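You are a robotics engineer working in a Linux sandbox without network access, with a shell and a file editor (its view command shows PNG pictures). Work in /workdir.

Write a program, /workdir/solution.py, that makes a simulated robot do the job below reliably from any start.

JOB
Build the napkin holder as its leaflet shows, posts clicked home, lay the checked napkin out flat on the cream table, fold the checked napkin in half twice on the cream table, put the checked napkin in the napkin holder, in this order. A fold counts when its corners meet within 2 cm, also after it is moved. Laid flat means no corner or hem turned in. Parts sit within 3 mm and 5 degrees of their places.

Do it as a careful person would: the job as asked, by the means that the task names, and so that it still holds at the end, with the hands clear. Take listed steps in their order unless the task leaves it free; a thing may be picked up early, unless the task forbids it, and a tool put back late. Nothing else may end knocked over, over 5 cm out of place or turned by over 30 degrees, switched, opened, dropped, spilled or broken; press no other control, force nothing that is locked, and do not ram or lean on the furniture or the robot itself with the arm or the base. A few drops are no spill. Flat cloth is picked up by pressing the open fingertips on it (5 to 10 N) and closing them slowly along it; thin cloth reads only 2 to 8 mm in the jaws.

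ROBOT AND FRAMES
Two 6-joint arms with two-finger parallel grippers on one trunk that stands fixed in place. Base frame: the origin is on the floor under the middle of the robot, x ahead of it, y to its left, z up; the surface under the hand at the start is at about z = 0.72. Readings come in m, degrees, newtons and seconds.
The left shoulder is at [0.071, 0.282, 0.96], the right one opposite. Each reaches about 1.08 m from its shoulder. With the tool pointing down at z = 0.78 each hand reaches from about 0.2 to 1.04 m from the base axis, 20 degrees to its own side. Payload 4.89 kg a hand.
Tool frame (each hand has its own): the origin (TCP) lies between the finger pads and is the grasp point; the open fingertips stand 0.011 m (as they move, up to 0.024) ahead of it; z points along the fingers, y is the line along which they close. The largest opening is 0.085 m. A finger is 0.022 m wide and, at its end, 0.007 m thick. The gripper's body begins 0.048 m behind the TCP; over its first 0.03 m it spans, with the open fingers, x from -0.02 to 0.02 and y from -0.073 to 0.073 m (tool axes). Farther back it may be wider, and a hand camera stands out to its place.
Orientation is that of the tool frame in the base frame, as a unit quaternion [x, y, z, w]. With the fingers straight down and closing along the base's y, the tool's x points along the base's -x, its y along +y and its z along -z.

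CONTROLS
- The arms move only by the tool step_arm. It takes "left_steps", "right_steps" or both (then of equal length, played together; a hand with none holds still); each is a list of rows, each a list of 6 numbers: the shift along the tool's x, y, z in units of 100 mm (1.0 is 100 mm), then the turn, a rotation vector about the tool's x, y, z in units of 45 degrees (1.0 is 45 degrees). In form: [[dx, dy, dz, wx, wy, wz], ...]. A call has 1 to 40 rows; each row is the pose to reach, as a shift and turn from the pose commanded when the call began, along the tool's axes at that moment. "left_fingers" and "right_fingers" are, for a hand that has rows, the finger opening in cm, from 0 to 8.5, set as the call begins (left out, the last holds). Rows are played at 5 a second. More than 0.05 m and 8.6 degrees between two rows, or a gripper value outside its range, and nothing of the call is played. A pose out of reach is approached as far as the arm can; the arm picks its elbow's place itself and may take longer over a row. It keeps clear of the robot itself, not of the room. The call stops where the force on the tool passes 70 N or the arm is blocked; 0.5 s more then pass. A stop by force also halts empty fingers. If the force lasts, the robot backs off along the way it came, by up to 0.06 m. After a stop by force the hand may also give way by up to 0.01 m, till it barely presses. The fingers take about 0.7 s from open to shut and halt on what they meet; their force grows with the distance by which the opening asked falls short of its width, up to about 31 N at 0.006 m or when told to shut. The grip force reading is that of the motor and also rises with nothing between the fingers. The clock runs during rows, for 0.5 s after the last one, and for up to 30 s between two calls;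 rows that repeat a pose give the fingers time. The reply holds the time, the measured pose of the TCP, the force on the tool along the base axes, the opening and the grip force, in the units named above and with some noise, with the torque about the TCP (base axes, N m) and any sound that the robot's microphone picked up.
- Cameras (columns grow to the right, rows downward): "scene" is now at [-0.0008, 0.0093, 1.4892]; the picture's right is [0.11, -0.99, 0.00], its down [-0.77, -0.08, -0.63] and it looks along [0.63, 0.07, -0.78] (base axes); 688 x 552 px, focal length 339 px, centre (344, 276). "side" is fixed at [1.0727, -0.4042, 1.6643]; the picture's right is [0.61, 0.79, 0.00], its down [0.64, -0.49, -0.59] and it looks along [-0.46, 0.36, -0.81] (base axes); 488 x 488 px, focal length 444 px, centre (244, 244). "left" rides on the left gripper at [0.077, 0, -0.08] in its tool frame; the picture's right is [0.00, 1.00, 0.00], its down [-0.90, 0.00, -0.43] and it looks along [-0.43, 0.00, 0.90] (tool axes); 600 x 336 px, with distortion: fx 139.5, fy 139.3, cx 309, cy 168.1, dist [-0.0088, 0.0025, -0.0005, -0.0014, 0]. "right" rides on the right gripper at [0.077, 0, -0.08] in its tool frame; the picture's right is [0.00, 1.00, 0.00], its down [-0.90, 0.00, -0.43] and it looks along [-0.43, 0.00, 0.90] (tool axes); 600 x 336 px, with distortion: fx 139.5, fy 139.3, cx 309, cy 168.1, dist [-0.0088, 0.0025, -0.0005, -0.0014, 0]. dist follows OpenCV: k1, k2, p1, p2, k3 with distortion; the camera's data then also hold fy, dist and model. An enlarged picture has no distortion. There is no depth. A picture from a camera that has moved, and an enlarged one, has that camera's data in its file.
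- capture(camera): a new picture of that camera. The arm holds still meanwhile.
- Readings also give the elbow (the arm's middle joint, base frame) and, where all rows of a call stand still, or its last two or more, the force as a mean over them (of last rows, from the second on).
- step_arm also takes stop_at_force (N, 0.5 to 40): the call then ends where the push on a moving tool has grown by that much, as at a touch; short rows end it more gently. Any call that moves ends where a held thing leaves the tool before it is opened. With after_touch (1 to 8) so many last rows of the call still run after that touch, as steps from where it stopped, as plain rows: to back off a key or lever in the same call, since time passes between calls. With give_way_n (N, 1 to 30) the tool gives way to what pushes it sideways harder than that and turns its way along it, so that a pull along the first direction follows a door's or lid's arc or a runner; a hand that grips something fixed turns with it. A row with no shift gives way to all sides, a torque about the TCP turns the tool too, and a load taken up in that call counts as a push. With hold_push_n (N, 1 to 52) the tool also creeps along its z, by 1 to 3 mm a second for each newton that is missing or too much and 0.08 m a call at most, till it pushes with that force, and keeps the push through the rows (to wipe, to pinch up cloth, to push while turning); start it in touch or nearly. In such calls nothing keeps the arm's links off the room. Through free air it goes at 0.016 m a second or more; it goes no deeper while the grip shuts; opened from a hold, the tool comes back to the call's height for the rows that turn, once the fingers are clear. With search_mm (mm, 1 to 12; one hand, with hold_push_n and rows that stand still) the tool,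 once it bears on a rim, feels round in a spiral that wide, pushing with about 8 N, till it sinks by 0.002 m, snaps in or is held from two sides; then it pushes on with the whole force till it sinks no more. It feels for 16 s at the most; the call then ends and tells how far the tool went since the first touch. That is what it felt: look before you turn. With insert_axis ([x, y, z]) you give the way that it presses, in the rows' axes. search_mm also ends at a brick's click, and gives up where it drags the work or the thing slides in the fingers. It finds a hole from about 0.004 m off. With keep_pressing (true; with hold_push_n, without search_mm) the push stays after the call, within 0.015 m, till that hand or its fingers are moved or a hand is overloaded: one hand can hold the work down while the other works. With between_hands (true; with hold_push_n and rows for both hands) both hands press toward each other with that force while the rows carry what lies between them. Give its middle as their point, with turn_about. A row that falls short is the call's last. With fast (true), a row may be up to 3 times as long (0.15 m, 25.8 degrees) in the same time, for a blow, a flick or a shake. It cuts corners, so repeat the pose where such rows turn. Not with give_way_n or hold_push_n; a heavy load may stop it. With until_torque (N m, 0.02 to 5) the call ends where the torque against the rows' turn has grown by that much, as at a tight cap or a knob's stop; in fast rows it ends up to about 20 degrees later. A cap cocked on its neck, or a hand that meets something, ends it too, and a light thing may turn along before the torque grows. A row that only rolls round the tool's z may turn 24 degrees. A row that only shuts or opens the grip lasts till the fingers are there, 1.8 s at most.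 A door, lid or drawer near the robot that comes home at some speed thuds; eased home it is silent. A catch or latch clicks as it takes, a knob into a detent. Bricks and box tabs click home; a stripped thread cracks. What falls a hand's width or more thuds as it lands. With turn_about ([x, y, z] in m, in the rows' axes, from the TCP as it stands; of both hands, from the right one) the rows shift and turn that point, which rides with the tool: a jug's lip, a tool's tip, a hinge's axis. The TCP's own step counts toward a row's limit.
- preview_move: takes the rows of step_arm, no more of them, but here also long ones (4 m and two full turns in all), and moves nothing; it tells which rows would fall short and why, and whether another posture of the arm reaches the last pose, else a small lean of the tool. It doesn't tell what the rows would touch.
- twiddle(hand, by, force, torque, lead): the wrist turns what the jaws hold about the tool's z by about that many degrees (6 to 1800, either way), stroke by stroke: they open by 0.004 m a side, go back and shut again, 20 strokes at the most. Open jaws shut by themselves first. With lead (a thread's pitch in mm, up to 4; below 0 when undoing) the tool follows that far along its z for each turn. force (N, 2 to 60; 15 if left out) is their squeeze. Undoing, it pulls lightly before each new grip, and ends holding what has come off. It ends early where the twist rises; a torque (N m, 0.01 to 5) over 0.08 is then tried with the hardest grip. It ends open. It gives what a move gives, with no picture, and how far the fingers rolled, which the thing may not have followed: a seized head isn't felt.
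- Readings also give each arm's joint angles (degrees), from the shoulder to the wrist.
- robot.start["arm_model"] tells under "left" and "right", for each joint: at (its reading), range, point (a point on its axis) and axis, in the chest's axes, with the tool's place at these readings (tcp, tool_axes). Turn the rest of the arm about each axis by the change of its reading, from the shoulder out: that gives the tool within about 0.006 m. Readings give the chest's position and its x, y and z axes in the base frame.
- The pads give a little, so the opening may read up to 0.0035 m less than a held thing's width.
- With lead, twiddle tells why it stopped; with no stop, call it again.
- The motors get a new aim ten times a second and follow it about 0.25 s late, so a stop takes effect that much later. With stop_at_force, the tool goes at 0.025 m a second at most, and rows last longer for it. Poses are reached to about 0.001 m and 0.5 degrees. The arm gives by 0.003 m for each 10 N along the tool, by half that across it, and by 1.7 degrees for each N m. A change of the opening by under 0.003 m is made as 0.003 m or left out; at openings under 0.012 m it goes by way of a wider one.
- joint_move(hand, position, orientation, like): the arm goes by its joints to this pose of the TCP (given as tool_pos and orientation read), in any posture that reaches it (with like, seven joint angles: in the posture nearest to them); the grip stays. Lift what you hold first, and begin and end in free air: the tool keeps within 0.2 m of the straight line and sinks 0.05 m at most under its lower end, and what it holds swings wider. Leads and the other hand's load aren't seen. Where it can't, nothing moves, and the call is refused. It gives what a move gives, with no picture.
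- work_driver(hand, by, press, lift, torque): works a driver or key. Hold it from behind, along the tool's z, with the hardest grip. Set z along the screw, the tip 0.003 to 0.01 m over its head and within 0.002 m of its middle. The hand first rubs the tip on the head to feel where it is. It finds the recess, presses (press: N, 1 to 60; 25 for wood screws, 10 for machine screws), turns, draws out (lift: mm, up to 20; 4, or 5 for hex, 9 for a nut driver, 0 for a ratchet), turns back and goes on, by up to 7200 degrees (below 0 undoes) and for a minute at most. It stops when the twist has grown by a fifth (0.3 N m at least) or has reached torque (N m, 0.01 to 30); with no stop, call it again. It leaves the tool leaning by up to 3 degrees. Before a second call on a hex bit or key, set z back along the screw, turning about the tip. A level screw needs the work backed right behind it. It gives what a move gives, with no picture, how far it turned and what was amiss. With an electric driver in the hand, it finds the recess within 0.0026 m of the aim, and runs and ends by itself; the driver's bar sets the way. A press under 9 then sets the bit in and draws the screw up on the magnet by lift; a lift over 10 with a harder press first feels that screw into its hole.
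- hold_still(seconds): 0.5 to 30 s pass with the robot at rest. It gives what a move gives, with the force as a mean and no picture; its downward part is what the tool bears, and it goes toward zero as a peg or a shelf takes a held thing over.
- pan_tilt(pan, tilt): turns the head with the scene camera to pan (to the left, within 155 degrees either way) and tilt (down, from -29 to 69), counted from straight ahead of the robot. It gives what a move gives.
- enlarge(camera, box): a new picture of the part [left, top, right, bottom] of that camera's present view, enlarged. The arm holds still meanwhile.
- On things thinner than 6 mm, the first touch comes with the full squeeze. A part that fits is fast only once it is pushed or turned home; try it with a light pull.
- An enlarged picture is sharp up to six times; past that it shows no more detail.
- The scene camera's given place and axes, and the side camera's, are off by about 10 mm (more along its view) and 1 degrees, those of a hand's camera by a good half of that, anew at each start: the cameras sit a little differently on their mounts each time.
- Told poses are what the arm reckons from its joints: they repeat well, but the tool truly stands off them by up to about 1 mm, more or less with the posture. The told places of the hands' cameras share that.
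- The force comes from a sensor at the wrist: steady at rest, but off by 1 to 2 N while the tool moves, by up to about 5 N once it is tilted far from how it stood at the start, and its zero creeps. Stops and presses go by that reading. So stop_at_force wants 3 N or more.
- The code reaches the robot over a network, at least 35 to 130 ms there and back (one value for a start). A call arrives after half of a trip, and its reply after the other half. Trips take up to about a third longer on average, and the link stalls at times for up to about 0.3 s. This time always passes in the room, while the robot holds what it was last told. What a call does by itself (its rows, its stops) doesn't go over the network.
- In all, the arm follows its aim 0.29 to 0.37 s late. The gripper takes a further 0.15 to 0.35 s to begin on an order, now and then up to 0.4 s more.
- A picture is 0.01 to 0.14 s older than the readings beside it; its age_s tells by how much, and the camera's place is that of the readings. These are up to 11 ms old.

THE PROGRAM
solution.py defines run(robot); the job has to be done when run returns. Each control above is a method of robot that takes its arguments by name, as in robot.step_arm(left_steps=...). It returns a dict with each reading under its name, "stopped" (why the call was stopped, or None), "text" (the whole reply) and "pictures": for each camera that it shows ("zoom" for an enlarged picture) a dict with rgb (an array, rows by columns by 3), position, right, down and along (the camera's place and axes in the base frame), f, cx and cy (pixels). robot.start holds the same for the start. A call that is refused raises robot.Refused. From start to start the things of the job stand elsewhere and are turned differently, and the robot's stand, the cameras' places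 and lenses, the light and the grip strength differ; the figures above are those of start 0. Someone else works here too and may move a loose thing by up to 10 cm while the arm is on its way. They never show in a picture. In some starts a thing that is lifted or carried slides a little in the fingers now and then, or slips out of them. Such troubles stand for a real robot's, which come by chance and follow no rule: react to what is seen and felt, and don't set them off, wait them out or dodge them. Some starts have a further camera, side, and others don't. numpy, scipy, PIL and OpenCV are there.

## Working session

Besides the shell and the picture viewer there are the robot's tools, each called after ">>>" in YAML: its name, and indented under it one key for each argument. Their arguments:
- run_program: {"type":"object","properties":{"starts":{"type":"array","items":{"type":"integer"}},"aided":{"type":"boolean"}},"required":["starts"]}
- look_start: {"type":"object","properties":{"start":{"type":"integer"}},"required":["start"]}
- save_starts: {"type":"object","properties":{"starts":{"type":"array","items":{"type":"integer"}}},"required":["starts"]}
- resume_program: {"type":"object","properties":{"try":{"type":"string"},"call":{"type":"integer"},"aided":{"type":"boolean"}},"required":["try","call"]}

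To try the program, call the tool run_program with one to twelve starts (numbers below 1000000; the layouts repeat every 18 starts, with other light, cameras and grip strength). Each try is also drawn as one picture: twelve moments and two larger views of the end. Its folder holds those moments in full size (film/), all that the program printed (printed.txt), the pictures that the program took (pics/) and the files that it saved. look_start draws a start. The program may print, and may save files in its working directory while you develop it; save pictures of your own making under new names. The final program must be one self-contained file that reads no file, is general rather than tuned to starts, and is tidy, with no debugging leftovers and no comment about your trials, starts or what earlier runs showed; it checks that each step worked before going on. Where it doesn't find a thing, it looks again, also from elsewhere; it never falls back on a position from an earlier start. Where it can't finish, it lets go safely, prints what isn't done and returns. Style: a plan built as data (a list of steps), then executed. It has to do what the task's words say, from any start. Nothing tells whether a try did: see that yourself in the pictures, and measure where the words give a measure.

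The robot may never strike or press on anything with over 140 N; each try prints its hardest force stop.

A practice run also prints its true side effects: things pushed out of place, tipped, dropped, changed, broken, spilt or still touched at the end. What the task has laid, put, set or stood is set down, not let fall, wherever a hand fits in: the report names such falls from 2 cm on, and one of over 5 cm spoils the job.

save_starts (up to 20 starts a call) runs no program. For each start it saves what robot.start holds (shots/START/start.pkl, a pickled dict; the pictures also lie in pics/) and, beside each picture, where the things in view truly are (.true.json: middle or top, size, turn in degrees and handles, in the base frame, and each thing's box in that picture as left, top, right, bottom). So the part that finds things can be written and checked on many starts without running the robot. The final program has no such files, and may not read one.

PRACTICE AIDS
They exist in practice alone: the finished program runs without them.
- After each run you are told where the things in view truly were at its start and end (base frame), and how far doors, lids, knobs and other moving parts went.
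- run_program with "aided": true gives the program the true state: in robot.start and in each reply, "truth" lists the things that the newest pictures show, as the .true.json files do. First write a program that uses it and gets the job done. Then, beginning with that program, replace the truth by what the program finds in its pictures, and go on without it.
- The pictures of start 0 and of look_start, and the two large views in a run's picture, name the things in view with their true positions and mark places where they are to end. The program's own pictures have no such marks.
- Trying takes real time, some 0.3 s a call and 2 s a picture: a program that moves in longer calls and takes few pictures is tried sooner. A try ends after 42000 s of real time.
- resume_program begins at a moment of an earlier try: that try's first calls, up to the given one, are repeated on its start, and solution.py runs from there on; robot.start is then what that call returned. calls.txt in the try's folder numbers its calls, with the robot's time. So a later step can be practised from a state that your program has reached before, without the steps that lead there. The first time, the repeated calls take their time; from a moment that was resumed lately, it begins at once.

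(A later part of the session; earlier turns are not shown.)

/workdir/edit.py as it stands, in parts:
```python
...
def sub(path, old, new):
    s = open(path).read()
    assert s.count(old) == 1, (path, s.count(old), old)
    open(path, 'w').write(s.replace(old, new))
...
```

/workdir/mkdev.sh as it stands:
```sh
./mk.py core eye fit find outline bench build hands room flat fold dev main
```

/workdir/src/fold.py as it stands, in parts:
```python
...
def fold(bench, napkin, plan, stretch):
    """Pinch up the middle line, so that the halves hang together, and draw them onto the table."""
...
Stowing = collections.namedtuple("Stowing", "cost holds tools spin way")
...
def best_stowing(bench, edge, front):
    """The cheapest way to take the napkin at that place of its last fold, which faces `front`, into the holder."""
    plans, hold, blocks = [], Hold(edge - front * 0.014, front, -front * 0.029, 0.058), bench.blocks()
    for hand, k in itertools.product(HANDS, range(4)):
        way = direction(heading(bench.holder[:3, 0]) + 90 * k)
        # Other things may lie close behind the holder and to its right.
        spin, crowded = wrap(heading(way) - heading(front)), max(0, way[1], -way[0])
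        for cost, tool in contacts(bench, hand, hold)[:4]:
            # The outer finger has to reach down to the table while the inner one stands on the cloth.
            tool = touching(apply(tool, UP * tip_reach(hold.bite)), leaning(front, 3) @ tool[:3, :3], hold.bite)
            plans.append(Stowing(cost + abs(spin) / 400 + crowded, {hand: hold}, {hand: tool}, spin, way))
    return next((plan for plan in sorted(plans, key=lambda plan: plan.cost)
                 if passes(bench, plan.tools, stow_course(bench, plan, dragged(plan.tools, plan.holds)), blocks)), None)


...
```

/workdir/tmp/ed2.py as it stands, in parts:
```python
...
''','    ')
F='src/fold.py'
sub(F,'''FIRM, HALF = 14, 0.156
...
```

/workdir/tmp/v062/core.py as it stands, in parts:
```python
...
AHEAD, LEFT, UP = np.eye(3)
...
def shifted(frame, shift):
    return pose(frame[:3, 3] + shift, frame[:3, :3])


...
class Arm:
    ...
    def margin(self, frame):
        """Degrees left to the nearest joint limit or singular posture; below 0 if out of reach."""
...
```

```bash
cd /workdir && cat src/flat.py
```

```text
# ---------------------------------------------------------------- turning the napkin on the table

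def pivot(bench):
    """The place near the free spot where the napkin has most room to turn."""
    blocks = bench.blocks()[1:]
    return max((bench.spot + vec(-x, y, 0) for x, y in itertools.product((0, 0.02, 0.04), (0, 0.04, 0.08))),
               key=lambda place: min(leeway(place[None], blocks), 0.24) - 0.3 * norm(place - bench.spot))


def stroke_course(bench, tools, place, spin):
    return (swung(bench, tools, place, spin * share) for share in np.linspace(0, 1, 2 + int(abs(spin) / 15)))


def best_stroke(bench, depth, middle, place, angle):
    """The holds and tools with which both hands can turn the napkin by the largest share of the angle, and that share.
    `depth` tells how far points, counted from the napkin's middle, lie inside it."""
    blocks = bench.blocks()
    for strokes, radius, skew, closing in itertools.product((1, 2, 3, 4), (0.11, 0.08), (0, 20, -20, 40, -40, 60, -60), (0, 90)):
        spin = angle / strokes
        line = 90 - spin / 2 + skew
        offsets = np.outer((radius, -radius), direction(line))
        if abs(spin) / 2 + abs(skew) < 85 and depth(offsets).min() > 0.022 and inside(bench.table, middle + offsets).min() > 0.03:
            holds = {hand: Hold(middle + offset, direction(line + closing), STILL, NARROW) for hand, offset in zip(HANDS, offsets)}
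            for _, tools in takes(bench, holds):
                if passes(bench, tools, stroke_course(bench, tools, place, spin), blocks):
                    return holds, tools, spin
    raise Trouble("the hands cannot turn the napkin")


def turn_napkin(bench, napkin, place, angle):
    """Press both hands on the napkin, slide it to that place and turn it there, stroke by stroke."""
    middle, done = at_height(napkin.middle, TABLE), 0.0
    bench.turns += 1
    while middle is not place or abs(angle - done) > 1:
        holds, tools, spin = best_stroke(
            bench, lambda offsets: napkin.depth(napkin.middle + offsets @ turn(UP, done)), middle, place, angle - done)
        dbg_plan('turn', tools)
        note('plan turn', round(angle), round(spin), place[:2])
        hover(bench, tools, holds)
        press_on(bench, tools, PUSH)
        level = at_height(place, np.mean([fingertips(bench, hand)[2] for hand in HANDS]))
        glide(bench, list(stroke_course(bench, present(bench, HANDS), level, spin)), 0.07, hold_push_n=PUSH)
        move_hands(bench, [raised(present(bench, HANDS), 0.06)], 0.12)
        lift_off(bench, HANDS)
        middle, done, bench.napkin = place, done + spin, place
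        bench.hems = [turn(UP, spin) @ hem for hem in bench.hems]
        bench.trail = None if bench.trail is None else turn(UP, spin) @ bench.trail


# ---------------------------------------------------------------- laying the napkin out flat

LIGHT = 3
Drape = collections.namedtuple("Drape", "drop span length width")
CONE, TRIANGLE, SQUARE = Drape(0.42, 0, 0.45, 0.18), Drape(0.235, 0.42, 0.25, 0.46), Drape(0.3, 0.29, SIDE, SIDE)
# The stops that draw the napkin onto the table, as (share of the way, share of the drop).
DRAWING = ((0.24, 0.93), (0.52, 0.62), (0.76, 0.35), (1, 0.11), (0.99, 0.02))
# A grasp with a `twist` can be had only once the napkin is turned by that angle.
Grasp = collections.namedtuple("Grasp", "cost shape holds front twist", defaults=(None,))
Landing = collections.namedtuple("Landing", "cost way centre run scraped")
Round = collections.namedtuple("Round", "cost grasp tools spin landing")


def beak_hold(tip, inset=0.028):
    """A pinch that folds the tip along its middle."""
    return Hold(tip.place - tip.out * inset, np.cross(UP, tip.out), STILL, 0.05)


def corner_hold(tip, inset=0.035):
    """A pinch in which the outer finger draws a corner inward."""
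    return Hold(tip.place - tip.out * inset, -tip.out, -tip.out * 0.023, 0.046)


def hem_grasps(bench, napkin, cost, holds, front):
    """The napkin hangs open from the two ends of a hem. They are taken as they lie or after the napkin is turned."""
    for pair in either_hand(*holds):
        yield Grasp(cost, SQUARE, pair, front)
    for way in (0, -90):
        twist, place = wrap(way - heading(front)), pivot(bench)
        spin = turn(UP, twist)
        moved = (hold._replace(point=place + spin @ (hold.point - napkin.middle), across=spin @ hold.across, drag=spin @ hold.drag)
                 for hold in holds)
        for pair in either_hand(*moved):
            yield Grasp(cost + 0.15 + abs(twist) / 1500 + 0.4 * bench.turns, SQUARE, pair, direction(way), twist)


def square_grasps(bench, napkin):
    """What is turned in falls open if it hangs at the bottom, so the hem with the truest corners is taken."""
    corners = napkin.corners
    tips = [napkin.tip(unit(corner - corners.mean(0))) for corner in corners]
    gaps = [norm(tip.place - corner) + max(0, abs(tip.angle - 100) - 12) / 1200 for tip, corner in zip(tips, corners)]
    for k in range(4):
        if max(gaps[k], gaps[k - 1]) < 0.085:
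            holds = [corner_hold(tip) if tip.angle > 70 else beak_hold(tip) for tip in (tips[k], tips[k - 1])]
            yield from hem_grasps(bench, napkin, 16 * (gaps[k] + gaps[k - 1]), holds, unit(corners[k] - corners[k - 3]))


def triangle_grasps(bench, napkin, ends):
    """Where the napkin lies folded from corner to corner, its short sides are hems, and the upper of its two apexes is wanted.
    Which kind of pinch leaves the lower one behind depends on the weave, so they are tried in turn."""
    up = unit(np.cross(UP, ends[0].place - ends[1].place))
    up *= np.sign(up @ (napkin.middle - ends[0].place))
    apex = napkin.tip(up)
    hold = (corner_hold, beak_hold)[len(bench.missed) % 2](napkin.top_corner(apex))._replace(single=True)
    for end, far_end in (ends, ends[::-1]):
        side = apex.place - end.place
        if side @ up > 0.165 and apex.angle < 135 and 0.24 < norm(side) < 0.35:
            cost, front = 0.7 + 6 * abs(SIDE - norm(side)) + max(0, end.angle - 65) / 60, unit(np.cross(UP, side))
            yield from hem_grasps(bench, napkin, cost, (hold, beak_hold(end)), front * np.sign(front @ (end.place - far_end.place)))


def chord_grasps(bench, napkin):
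    """A cone has a corner at each end, and hung from these it becomes a triangle."""
    longest = max((direction(angle) for angle in range(0, 180, 10)), key=lambda way: np.ptp(napkin.rim @ way))
    ends = sorted((napkin.tip(way) for way in (longest, -longest)), key=lambda end: -end.place[1])
    chord = ends[0].place - ends[1].place
    if norm(chord) < 0.36:
        return []
    sides = list(triangle_grasps(bench, napkin, ends)) if 0.38 < napkin.share < 0.65 else []
    cost, holds = 1.9 + 8 * max(0, 0.42 - norm(chord)) + 0.8 * bool(sides), dict(zip(HANDS, map(beak_hold, ends)))
    return sides + [Grasp(cost, TRIANGLE, holds, unit(np.cross(UP, chord)) * sense) for sense in (1, -1)]


def within_walls(bench, hold):
    """The hold, moved off the holder's sides if it lies on the plate."""
    if not on_holder(bench, hold.point):
        return hold
    return hold._replace(point=apply(bench.holder, apply(np.linalg.inv(bench.holder), hold.point).clip(-0.04, 0.04)))


def cone_grasps(bench, napkin):
    """Hung from any tip, the napkin becomes a cone; if no tip can be had, its middle has to do."""
    knot = napkin.plan.places(np.argwhere(napkin.stripes).mean(0)) if napkin.stripes.any() else napkin.middle
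    tips = {tuple(tip.place.round(2)): tip for tip in (napkin.tip(direction(angle)) for angle in range(0, 360, 10))}
    deepest = napkin.plan.places(np.unravel_index(napkin.depths.argmax(), napkin.depths.shape))
    for hand, tip in itertools.product(HANDS, tips.values()):
        free = norm(tip.place - knot) if bench.trail is None else (tip.place - napkin.middle) @ bench.trail
        yield Grasp(3.9 - 4 * min(free, 0.25) + max(0, tip.angle - 85) / 60, CONE, {hand: beak_hold(tip)}, tip.out)
    for hand, way in itertools.product(HANDS, (AHEAD, LEFT)):
        yield Grasp(8, CONE, {hand: within_walls(bench, beak_hold(Tip(deepest, way, 360), 0))}, way)


def unfolding_grasps(bench, napkin):
    """A folded napkin falls open when it is lifted by its top layer, on the side where its hems lie."""
    front = unit(sum(bench.hems))
    if len(bench.hems) == 1:
        tips = (napkin.tip(unit(front + np.cross(UP, front) * side)) for side in (1, -1))
        return hem_grasps(bench, napkin, 0, [corner_hold(tip, 0.045)._replace(single=True) for tip in tips], front)
    hold = within_walls(bench, beak_hold(napkin.tip(front), 0.05))._replace(single=True)
    return [Grasp(0, CONE, {hand: hold}, front) for hand in HANDS]


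def grasps_on(bench, napkin):
    """The ways to take the napkin, best first. What has been tried in vain since the last cone counts for less."""
    found = [*cone_grasps(bench, napkin), *chord_grasps(bench, napkin), *(square_grasps(bench, napkin) if napkin.share > 0.56 else ()),
             *(unfolding_grasps(bench, napkin) if bench.hems else ())]
    tried = list(itertools.takewhile(lambda shape: shape is not CONE, bench.rounds[::-1]))

    def cost(grasp):
        missed = sum(shape is grasp.shape and (grasp.twist is not None or norm(hold.point - place) < 0.03)
                     for hold in grasp.holds.values() for shape, place in bench.missed)
        again = grasp.shape is SQUARE and tried[:1] == [SQUARE] and bench.trail is not None \
            and turn(UP, grasp.twist or 0) @ bench.trail @ grasp.front < -0.7
        return (grasp.cost + 0.4 * missed + (1.3 * (napkin.share < 0.7) + 0.1 * again) * tried.count(grasp.shape)
                + 4 * (grasp.shape is not SQUARE and napkin.share > 0.75))

    def on_table(hold):
        return inside(bench.table, hold.point + np.outer((-0.03, 0.03), hold.across)).min() > 0.008

    return sorted((grasp._replace(cost=cost(grasp)) for grasp in found if all(map(on_table, grasp.holds.values()))),
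                  key=lambda grasp: grasp.cost)


def landings(bench, shape):
    """Where and which way that shape could be drawn onto the table; over its edge is best, which scrapes the cloth smooth."""
    blocks = bench.blocks()[1:]
    for angle, x, y, drag in itertools.product(range(0, 360, 30), (0, -0.04, 0.04), (0, 0.07, 0.14), (0.17, 0.13, 0.09, 0.05, 0.01)):
        way, centre, run = direction(angle), bench.spot + vec(x, y, 0), shape.length / 2 + drag
        foot, rim = rim_of(centre - way * run, way, 0, shape.width), rim_of(centre, way, shape.length, shape.width)
        overhang = -inside(bench.table, foot)
        scraped = bool(overhang.min() > 0.015)
        if (drag < 0.1 or scraped and shape is SQUARE) and (shape is not CONE or overhang.max() < 0) \
                and clearance(bench, rim, blocks) > 0.005 and leeway(foot, blocks) > 0.015:
            askew = abs(wrap(angle, 90)) / 300 if shape is SQUARE else abs(wrap(angle - 90 * (shape is CONE), 180)) / 100
            yield Landing(1.2 * norm(centre - bench.spot) + max(3 * (0.09 - drag), (drag - 0.09) / 2) + askew
                          + (0.35 if shape is SQUARE else 0.15) * (not scraped) + 5 * max(0, 0.07 - leeway(rim, blocks)),
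                          way, centre, run, scraped)


def course(bench, plan, tools, spread=0.0):
    """The stops that hang the napkin up and those that draw it onto the table."""
    shape, (_, way, centre, run, scraped) = plan.grasp.shape, plan.landing
    start, hang = held_line(tools)[0], centre - way * run
    top, length = max(0.33, shape.drop + 0.075), run + shape.length / 2 - 0.035
    lifting = (swung(bench, tools, start + along * (hang - start) + UP * z * top, plan.spin * spun, spread=-0.006)
               for along, z, spun in ((0.02, 0.18, 0), (0.1, 0.5, 0.1), (0.35, 0.85, 0.4), (0.7, 1, 0.75), (1, 1, 1)))
    laying = (swung(bench, tools, hang + way * along * length + UP * z * shape.drop, plan.spin, spread=spread)
              for along, z in ((0, 1.13),) + ((0, 0.88),) * scraped + DRAWING)
    return lifting, laying


def feasible(bench, plan, start, stops, blocks):
    """Can the hands pass the stops and then open on the table?"""
    stops, kept = itertools.tee(stops)
    if not passes(bench, start, stops, blocks):
        return False
    ends = {hand: shifted(tool, ironing(tool, plan.landing.centre)) for hand, tool in list(kept)[-1].items()}
    return all(bench.room(hand, tool, IRON, blocks[1:]) > 0 for tools in (ends, withdrawn(ends)) for hand, tool in tools.items())


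def rounds_for(bench, grasp, places):
    """All the rounds that begin with that grasp, feasible or not."""
    for (cost, tools), landing in itertools.product(takes(bench, grasp.holds), places):
        spin = wrap(heading(landing.way) - heading(grasp.front))
        if abs(spin) < (180 if len(tools) == 1 else 115 if grasp.twist is None else 5):
            yield Round(grasp.cost + 0.1 * cost + landing.cost + abs(spin) / 700, grasp, tools, spin, landing)


def best_round(bench, napkin):
    """The cheapest round that the arms can do."""
    blocks, best = bench.blocks(), None
    places = {shape: list(landings(bench, shape)) for shape in (CONE, TRIANGLE, SQUARE)}
    for grasp in grasps_on(bench, napkin):
        limit = np.inf if best is None else best.cost
        if grasp.cost > limit:
            break
        for plan in sorted((plan for plan in rounds_for(bench, grasp, places[grasp.shape]) if plan.cost < limit), key=lambda plan: plan.cost):
            tools = dragged(plan.tools, grasp.holds)
            if feasible(bench, plan, tools, itertools.chain(*course(bench, plan, tools, 0.01)), blocks):
                best = plan
                break
    if best is None:
        raise Trouble("no hand reaches the napkin")
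    return best


def catch(bench, napkin, hand, tool, hold):
    """Pinch with one hand, with a wider bite each time that the cloth does not buckle; tells whether it has what it wants."""
    inward = unit(at_height(napkin.middle - hold.point, 0))
    for wider in (0, 0.01, 0.02):
        bite = hold.bite + wider
        start = shifted(tool, inward * wider / 2 + tool[:3, 2] * (tip_reach(hold.bite) - tip_reach(bite)))
        if wider:
            glide(bench, [raised({hand: start}, 0.07)], 0.12, fingers=bite)
        caught = pinch(bench, {hand: start}, {hand: hold._replace(drag=hold.drag * bite / hold.bite)},
                       LIGHT if hold.single and not wider else PUSH)
        if caught and not (hold.single and bench.rig.opening(hand) > TWO_LAYERS):
            return True
        iron_out(bench, [hand], napkin.middle)
        if caught:
            break
    return False


def take_up(bench, napkin, plan):
    shape, holds = plan.grasp.shape, plan.grasp.holds
    hover(bench, plan.tools, holds)
    for hand in sorted(holds, key=lambda hand: not holds[hand].single):
        if not catch(bench, napkin, hand, plan.tools[hand], holds[hand]):
            bench.missed.append((shape, holds[hand].point))
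            if bench.pinches:
                iron_out(bench, bench.pinches, napkin.middle)
            raise Trouble("the fingers did not catch the cloth as they should")
    bench.missed, bench.hems, bench.turns = [], [], 0
    bench.rounds.append(shape)
    return present(bench, plan.tools)


def spread_out(bench, napkin, plan):
    """One round: pinch the napkin up, let it hang, taut if from two hands, and draw it onto the table."""
    shape, landing = plan.grasp.shape, plan.landing
    dbg_round(plan)
    tools, spread = take_up(bench, napkin, plan), 0.0
    carry(bench, list(course(bench, plan, tools)[0]), 0.2)
    if len(tools) == 2:
        slack = max(0.01, shape.span / 2 - norm(held_line(tools)[1]))
        most = next((most for most in (slack, slack / 2) if feasible(
            bench, plan, present(bench, tools), course(bench, plan, tools, most)[1], bench.blocks())), 0.01)
        spread = draw_taut(bench, most + 0.008) - 0.008
        dbg_hang(bench)
    bench.napkin, bench.trail = landing.centre, -landing.way
    carry(bench, list(course(bench, plan, tools, spread)[1]), 0.16)
    dbg_hands(bench, 'laid', list(tools) if shape is SQUARE else [])
    iron_out(bench, list(tools), landing.centre)
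    lift_off(bench, tools)


def sweeps(bench, napkin):
    """Holds for the places where the cloth falls short of its square; the outer finger starts on what is turned in."""
    points, holds = [], []
    for gap, point, out in sorted((gap for gap in napkin.gaps() if gap[0] > 0.007), key=lambda gap: -gap[0]):
        ray = point - np.outer(np.arange(np.clip(2 * gap + 0.012, 0.068, 0.13), 0.2, 0.002) - NARROW / 2, out)
        start = ray[np.argmax(napkin.depth(ray) > 0.015)]
        if all(norm(point - taken) > 0.07 for taken in points) and inside(bench.table, point) > 0:
            points.append(point)
            holds.append(Hold(start, out, out * (WIDE - NARROW) / 2, NARROW))
    return holds[:6]


def well_placed(bench, napkin):
    return inside(bench.table, napkin.corners).min() > 0.003 and not (napkin.flat and first_fold(bench, napkin) is None)


def smooth(bench, napkin):
    """Sweep out what is turned in, for as long as that helps: one fingertip holds the cloth down while the other strokes outward."""
    before = np.inf
    while napkin.share > 0.9:
        if not well_placed(bench, napkin):
            turn_napkin(bench, napkin, bench.spot + napkin.middle - napkin.corners.mean(0),
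                        -wrap(heading(napkin.corners[0] - napkin.corners[1]), 90))
            napkin, bench.turns = see_napkin(bench), 0
        missing, holds = sum(max(0, gap) for gap, _, _ in napkin.gaps()), sweeps(bench, napkin)
        if napkin.flat or not holds or missing > 0.75 * before:
            break
        for tools, share in shared_out(bench, holds):
            dbg_plan('sweep', tools)
            hover(bench, tools, share)
            press_on(bench, tools, PUSH)
            move_hands(bench, [dragged(present(bench, tools), share)], 0.015, fingers=WIDE, hold_push_n=PUSH)
            move_hands(bench, [raised(present(bench, tools), 0.06)], 0.12)
            lift_off(bench, tools)
        napkin, before = see_napkin(bench), missing
    return napkin


def lay_flat(bench):
    """Spread and smooth the napkin, round by round, till its whole square shows within reach."""
    bench.rounds, bench.missed, bench.turns = [], [], 0
    for _ in range(40):
        dbg_cap()
        try:
            napkin = last_seen(bench)
            if napkin.flat and well_placed(bench, napkin):
                dbg_parallax(bench, napkin)
                bench.seen, bench.hems = napkin, []
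                return
            plan = best_round(bench, napkin)
            if plan.grasp.twist is None:
                spread_out(bench, napkin, plan)
                bench.seen = smooth(bench, see_napkin(bench))
            else:
                turn_napkin(bench, napkin, pivot(bench), plan.grasp.twist)
        except Trouble as trouble:
            note('TROUBLE', trouble)
            free_hands(bench)
    raise Trouble("the napkin does not come flat")
```

```bash
cd /workdir && cat src/bench.py && cat edit.py
```

```text
# ---------------------------------------------------------------- the work place and the ways through it

def block(middle, half, axes=None):
    return pose(middle, axes), np.asarray(half, float)


def block_of(shape, frame):
    return frame @ pose(shape.middle), shape.half


def room_around(balls, blocks):
    """The least distance between balls, rows of (middle, radius), and blocks."""
    frames, halves = np.array([b[0] for b in blocks]), np.array([b[1] for b in blocks])
    beyond = np.abs((balls[:, :3] - frames[:, None, :3, 3]) @ frames[:, :3, :3]) - halves[:, None]
    return float((np.linalg.norm(np.maximum(beyond, 0), axis=2) + np.minimum(beyond.max(2), 0) - balls[:, 3]).min())


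@functools.cache
def hand_balls(opening):
    """Balls that fill the hand and its camera; the larger ones are oversized to keep them farther off."""
    tip, y = tip_reach(opening), opening / 2
    half = [(x, y + 0.0035, tip - z, 0.0035) for x in (-0.008, 0, 0.008) for z in (0.003, 0.011)]
    half += [(x, y + 0.007, tip - z, 0.007) for x in (-0.004, 0.004) for z in (0.021, 0.033)]
    half += [(0, y + 0.016, tip - 0.052, 0.016), (0, 0.045 + opening / 8, -0.064, 0.024), (0, 0.015, -0.068, 0.024)]
    middle = [(0, 0, -0.105, 0.048), (0, 0, -0.15, 0.052), (0, 0, -0.2, 0.055), (0.083, 0, -0.09, 0.027)]
    return np.array(half + [(x, -y, z, r) for x, y, z, r in half] + middle)


class Part:
    def __init__(self, shape, frame):
        self.shape, self.frame = shape, frame

    @property
    def place(self):
        return self.frame[:3, 3]


class Load:
    """A part in a hand: `frame` is its frame in the tool's, `origin` where it was taken from."""

    def __init__(self, part, hand, grip, place):
        self.shape, self.origin, self.hand, self.grip = part.shape, part.frame, hand, grip
        self.frame = pose(place * (1, 0, 1), grip.frame[:3, :3].T)

    def tool(self, frame):
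        """The tool pose that puts the part in that frame."""
        return frame @ np.linalg.inv(self.frame)


class Bench:
    """What is known of the table and the things on it; moves the hands past them."""

    def __init__(self, robot):
        self.rig = Rig(robot)
        self.eyes = {hand: Eye(self.rig, hand) for hand in HANDS}
        self.holder = self.table = self.heap = self.load = None
        self.back, self.back_end = 2.0, 2.0
        self.spot = self.napkin = self.seen = self.trail = None
        self.hems, self.pinches, self.rounds, self.missed, self.turns = [], [], [], [], 0
        self.fitted, self.loose, self.clicked = {}, [], set()

    def things(self, skip=None):
        """The plate and the parts, as (shape, frame)."""
        if self.holder is None:
            return []
        return ([(PLATE, self.holder)] + [(shape, self.holder @ SEATS[seat]) for seat, shape in self.fitted.items()]
                + [(part.shape, part.frame) for part in self.loose if part is not skip])

    def fixtures(self):
        """The table, the robot's stand and trunk, and whatever stands behind the work and beside the table."""
        lean = turn((0, 1, 0), 30)
        blocks = [block((1, 0, TABLE - 1), (2, 2, 1)), block((-0.1, 0, 0.4), (0.28, 0.7, 0.4)), block((-0.2, 0, 0.5), (0.25, 0.06, 1)),
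                  block(vec(self.back, self.back_end - 2, TABLE) + lean[:, 0], (1, 2, 0.33), lean)]
        if self.table is not None:
            (near, _, _), (far, left, _) = self.table.min(0), self.table.max(0)
            blocks += [block((near + 1, left + 1.12, TABLE), (1, 1, 0.2)), block((far + 1.01, 0, TABLE + 1.11), (1, 3, 1))]
        return blocks

    def blocks(self, skip=None):
        """All that the hands have to miss: the fixtures and the things."""
        blocks = self.fixtures()
        blocks += [block_of(SLAB if shape is PLATE else shape, frame) for shape, frame in self.things(skip)]
        if self.holder is not None:
            blocks += [(self.holder @ pose(peg), vec(0.004, 0.004, 0.009)) for peg in PEGS]
        return blocks + ([] if self.heap is None else [self.heap])

    def carries(self, hand):
        return self.load is not None and self.load.hand == hand

    def room(self, hand, tool, opening, blocks, loaded=False):
        """The least distance of hand and wrist from the blocks; below 0 also where the arm can't take the pose."""
        arm = self.rig.arms[hand]
        if arm.margin(tool) < 4:
            return -1.0
        balls = hand_balls(round(opening, 3)).copy()
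        if loaded and self.carries(hand):
            balls = np.r_[balls, np.insert(apply(self.load.frame, self.load.shape.hull), 3, 0.009, axis=1)]
        balls[:, :3] = apply(tool, balls[:, :3])
        other_arm = block(arm.root * (1, -1, 1) + (0.09, 0, 0.24), (0.13, 0.14, 0.35))
        return room_around(np.r_[balls, np.c_[arm.solve(tool)[1][2:], np.full(3, 0.075)]], blocks + [other_arm])

    def passable(self, hand, stops, blocks):
        for begin, end in zip(stops, stops[1:]):
            between, angle = self.rig.arms[hand].line(begin, end)
            count = 2 + int(max(norm(end[:3, 3] - begin[:3, 3]) / 0.025, angle / 8))
            if min(self.room(hand, between(k / count), 0.06, blocks, True) for k in range(1, count)) < 0:
                return False
        return True

    def ways(self, hand, here, goal):
        """The stops between two poses, by ever higher ways; a part is carried low where it can be."""
        arm = self.rig.arms[hand]
        if self.carries(hand):
            yield [here, shifted(goal, UP * (here - goal)[2, 3])]
            yield [here, goal]
        for height in (0.83, 0.92, 1.05):
            first, last = (shifted(frame, UP * max(0, height - frame[2, 3])) for frame in (here, goal))
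            yield [first, last]
            out = direction(heading((first + last)[:3, 3] - 2 * arm.root))
            yield [first, pose(at_height(arm.root + out * 0.5, height + 0.05), facing((arm.yaw(first) + arm.yaw(last)) / 2)), last]

    def travel(self, hand, goal, fingers=None, speed=0.24):
        """Up, across and down to the goal, by the lowest way that is free."""
        here, blocks = self.rig.tool(hand), self.blocks()
        stops = next((stops for stops in self.ways(hand, here, goal) if self.passable(hand, stops, blocks)), None)
        if stops is None:
            raise Trouble(f"no free way for the {hand} hand")
        stops = [b for a, b in zip([here] + stops, stops + [goal]) if not np.allclose(a, b)]
        reply = self.rig.move(hand, *stops or [goal], fingers=fingers, speed=speed)
        if reply["stopped"] or norm(self.rig.place(hand) - goal[:3, 3]) > 0.01:
            raise Trouble(f"the {hand} hand did not get there: {reply['stopped']}")

    def park(self, hand):
        spot = vec(0.33, SIDES[hand] * 0.75, 1.08)
        if norm(self.rig.place(hand) - spot) > 0.05:
            self.travel(hand, pose(spot, facing(SIDES[hand] * 20)))

    def take_over(self, hand):
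        """Get the other arm out of this one's way."""
        self.park(other(hand))

    def viewpoint(self, hand, target, distance, yaw=0.0):
        """A pose from which the hand's camera sees the target from as straight above as the arm allows."""
        out, blocks = heading(target - self.rig.arms[hand].root), self.blocks()
        for lean in (-10, 0, 10, 20, 30, 40, 50):
            tool = self.eyes[hand].aim(target, distance, turn(direction(out - 90), lean) @ facing(yaw))
            if self.room(hand, tool, 0.085, blocks) > 0.02:
                return tool
        return None

    def view(self, hand, points, distance, yaw=0.0):
        """Go and look at the points from above."""
        tool = self.viewpoint(hand, np.mean(points, axis=0), distance, yaw)
        if tool is None:
            raise Trouble(f"the {hand} hand's camera can't get there")
        self.take_over(hand)
        self.travel(hand, tool, fingers=0.085)
        return self.eyes[hand].look(points)

    def nearer_hand(self, place):
        return min(HANDS, key=lambda hand: abs(norm(at_height(place - self.rig.arms[hand].root, 0)) - 0.5))

    def supports(self, middle, half, cell):
        """Points of a grid about `middle` on the table or on the plate."""
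        places = Plan(middle, half, cell).grid().reshape(-1, 3)
        places = places[inside(self.table, places) > -0.01]
        on_plate = np.abs(apply(np.linalg.inv(self.holder), places)[:, :2]).max(1) < SLAB.half[0]
        places[on_plate, 2] = self.holder[2, 3]
        return places


def apart(bench, tools):
    """The least distance between the two hands and arms in these poses."""
    balls, own = [], hand_balls(0.06)
    for hand, tool in tools.items():
        arm = bench.rig.arms[hand]
        joints = (arm.solve(tool) or (None, np.array([arm.root, apply(tool, -UP * arm.hand)])))[1]
        links = np.linspace(joints[:-1], joints[1:], 5).reshape(-1, 3)
        balls.append(np.r_[np.c_[apply(tool, own[:, :3]), own[:, 3]], np.c_[links, np.full(len(links), 0.072)]])
    first, second = balls[0][:, None], balls[1]
    return (np.linalg.norm((first - second)[..., :3], axis=2) - (first + second)[..., 3]).min()


def touching(point, axes, opening=0.0):
    """The tool pose whose fingertips stand over the point, with their lowest edge at its height."""
    drop = 0.011 * abs(axes[2, 0]) + (opening / 2 + 0.007) * abs(axes[2, 1])
    return pose(point + UP * drop - axes[:, 2] * tip_reach(opening), axes)


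def area(middle, half, height=0.05):
    """The corners of a box that stands on the table."""
    return at_height(middle, TABLE + height / 2) + SIGNS * (half, half, height / 2)


# ---------------------------------------------------------------- grips and regrips

SEATS = {("post", k): pose(PEGS[k] + UP * POST.half[2]) for k in range(4)}
SEATS |= {("slat", k): pose((PEGS[k] + PEGS[(k + 1) % 4]) / 2 + UP * 0.028, turn(UP, 90 * k)) for k in range(4)}
LEFT_SLAT, NEAR_SLAT, RIGHT_SLAT, FAR_SLAT = (("slat", k) for k in range(4))
SYMMETRIES = {POST: [pose((0, 0, 0), turn(UP, 90 * k)) for k in range(4)],
              SLAT: [np.diag([a, b, a * b, 1.0]) for a in (1, -1) for b in (1, -1)]}


class Grip:
    """A tool pose in a part's frame, as deep as the fingertips can go and stay within the part's outline."""

    def __init__(self, shape, closing, angle, shift=0.0, spare=0.003):
        y = np.eye(3)[closing]
        z = turn(y, angle) @ np.eye(3)[3 - closing]
        x, point = np.cross(y, z), vec(shift, 0, 0)
        ahead = np.abs(z) > 0.1
        depth = ((shape.half - spare - point * np.sign(z) - 0.011 * np.abs(x))[ahead] / np.abs(z[ahead])).min()
        self.frame = pose(point + z * (min(depth, 0.018) - TIP), np.column_stack([x, y, z]))
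        self.width, self.centred = 2 * shape.half[closing], shift == 0
        self.cost = 12 * abs(shift) + 40 * (spare - 0.003)
        ends = apply(np.linalg.inv(self.frame), shape.corners) - (0.077, 0, -0.08)
        self.cost += 0.6 * (np.degrees(np.arctan2(ends[:, 0], ends[:, 2])).max() > 21)


GRIPS = {POST: [Grip(POST, 1, quarter + angle) for quarter in (0, 90, 180, 270) for angle in (0, 20, 33, 45, 57, 70)],
         SLAT: [Grip(SLAT, 1, angle, shift, spare) for angle in (-40, -20, 0, 20, 40)
                for shift in (0, -0.03, 0.03, -0.06, 0.06) for spare in (0.006, 0.016)]
         + [Grip(SLAT, 2, angle, shift) for angle in (-20, 0, 20) for shift in (0, -0.03, 0.03, -0.06, 0.06)]}
PLAY = 0.011


def backed(tool, shape):
    """Where a hand waits and looks before it goes to that pose."""
    return shifted(tool, UP * (0.04 if shape is POST else 0.06) - tool[:3, 2] * 0.05)


def holds(bench, shape, frame, blocks, hands=HANDS, slant=0.3):
    """The ways to hold a part in that frame, closing about level: (hand, grip) -> (cost, tool pose)."""
    found = {}
    for symmetry, grip in itertools.product(SYMMETRIES[shape], GRIPS[shape]):
        tool = frame @ symmetry @ grip.frame
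        if abs(tool[2, 1]) > slant or tool[2, 2] > -0.5:
            continue
        for hand in hands:
            arm, opening = bench.rig.arms[hand], grip.width + PLAY
            margin = arm.margin(shifted(tool, UP * 0.1))
            if margin < 6 or bench.room(hand, tool, opening, blocks) < 0.001 or arm.margin(backed(tool, shape)) < 6:
                continue
            cost = (grip.cost + 1 + tool[2, 2] + max(0, 25 - margin) / 25 + 0.3 * (hand == "left")
                    + max(0, 0.012 - bench.room(hand, tool, opening, blocks[1:])) * 80)
            if cost < found.get((hand, grip), (np.inf,))[0]:
                found[hand, grip] = cost, tool
    return found


def best_leg(first, second):
    """The cheapest way to hold a part at both ends of a carry, as (cost, hand, grip, pick pose, put pose)."""
    legs = [(1 + first[key][0] + second[key][0], *key, first[key][1], second[key][1]) for key in first if key in second]
    return min(legs, key=lambda leg: leg[0], default=(np.inf,) + (None,) * 4)


def rests(bench, part, blocks):
    """Free frames in which the part could be put down for a new grip."""
    reach, plate = norm(part.shape.half) + 0.03, len(bench.fixtures())
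    free = [place for place in bench.supports(bench.holder[:3, 3], 0.5, 0.05)
            if inside(bench.table, place) > reach and room_around(np.r_[place + UP * (reach + 0.002), reach][None], blocks) > 0
            and room_around(np.r_[place + UP * 0.013, reach][None], blocks[1:plate] + blocks[plate + 1:]) > 0
            and abs(np.abs(apply(np.linalg.inv(bench.holder), place)[:2]).max() - SLAB.half[0]) > reach]
    spots = []
    for place in sorted(free, key=lambda place: norm(place - part.place) + norm(place - bench.holder[:3, 3])):
        if len(spots) < 5 and all(norm(place - spot) > 0.12 for spot in spots):
            spots.append(place)
    kinds = [(np.eye(3), yaw) for yaw in range(0, 90 if part.shape is POST else 180, 30)]
    kinds += [(LYING, yaw) for yaw in range(0, 360, 30) if part.shape is POST]
    return [resting(part.shape, turn(UP, yaw) @ axes, spot) for spot in spots for axes, yaw in kinds]


def route(bench, part, goal):
    """The cheapest way to get the part to the goal, with up to two regrips: its cost, its first leg and
    whether that leg ends at the goal."""
    blocks = bench.blocks(skip=part)
    start, end = holds(bench, part.shape, part.frame, blocks), holds(bench, part.shape, goal, blocks)
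    direct = best_leg(start, end)
    options = [(direct[0], direct, True)]
    if start and end and direct[0] > 4:
        stops = [holds(bench, part.shape, frame, blocks) for frame in rests(bench, part, blocks)]
        lasts = [best_leg(stop, end)[0] for stop in stops]
        for stop, last in zip(stops, lasts):
            first = best_leg(start, stop)
            if first[0] < np.inf:
                last = min([last] + [best_leg(stop, later)[0] + more for later, more in zip(stops, lasts) if more < last])
                options.append((first[0] + last, first, False))
    return min(options, key=lambda option: option[0])
"dev: small source editing helpers"
import re
def sub(path, old, new):
    s = open(path).read()
    assert s.count(old) == 1, (path, s.count(old), old)
    open(path, 'w').write(s.replace(old, new))
def swap(path, name, new, indent=''):
    "replace a def by name; empty new removes it"
    s = open(path).read()
    start = re.search(rf'^{indent}def {name}\(', s, re.M).start()
    ends = [x for x in re.finditer(r'\n\n+( *)\S', s[start:]) if len(x.group(1)) <= len(indent)]
    end = start + ends[0].start() if ends else len(s.rstrip('\n'))
    open(path, 'w').write(s[:start] + new.strip('\n') + s[end:] if new.strip() else s[:start].rstrip('\n') + s[end:])
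```

```bash
cd /workdir && python3 - <<'E'
from edit import *
sub('src/fold.py', """            plans.append(Stowing(cost + abs(spin) / 400 + crowded, {hand: hold}, {hand: tool}, spin, way))
""", """            if min(bench.rig.arms[hand].margin(shifted(tool, UP * height)) for height in (0, 0.1)) > 5:
                plans.append(Stowing(cost + abs(spin) / 400 + crowded, {hand: hold}, {hand: tool}, spin, way))
""")
E
./mkdev.sh && (U=1 N=30 timeout 400 python3 mock.py 11 2>&1 | tail -15)
```

```text
      sweep [('l', [0.837, 0.201], -19, 0)]
      sweep [('l', [0.889, 0.149], -61, 0)]
      turn [('l', [0.851, 0.163], -44, 0), ('r', [0.698, 0.005], -44, 0)]
      plan turn 88 88 [0.78 0.02]
      plan sq 0.25 0.16  scrape dd push 6 spin 0 way 0 run 0.09 [0.78 0.09]
      plan 1.65 spin -2 way 90
      turn [('l', [0.88, 0.126], -65, 0), ('r', [0.677, 0.04], -65, 8)]
      plan turn 90 90 [0.78 0.02]
      plan sq 0.09 0.0  scrape dd push 6 spin 0 way 0 run 0.09 [0.78 0.09]
      sweep [('l', [0.86, 0.167], -40, 0)]
      sweep [('l', [0.837, 0.201], -19, 0)]
      sweep [('l', [0.889, 0.149], -61, 0)]
      turn [('l', [0.851, 0.163], -44, 0), ('r', [0.698, 0.005], -44, 0)]
      plan turn 88 88 [0.78 0.02]
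      plan sq 0.25 0.16  scrape dd push 6 spin 0 way 0 run 0.09 [0.78 0.09]
```

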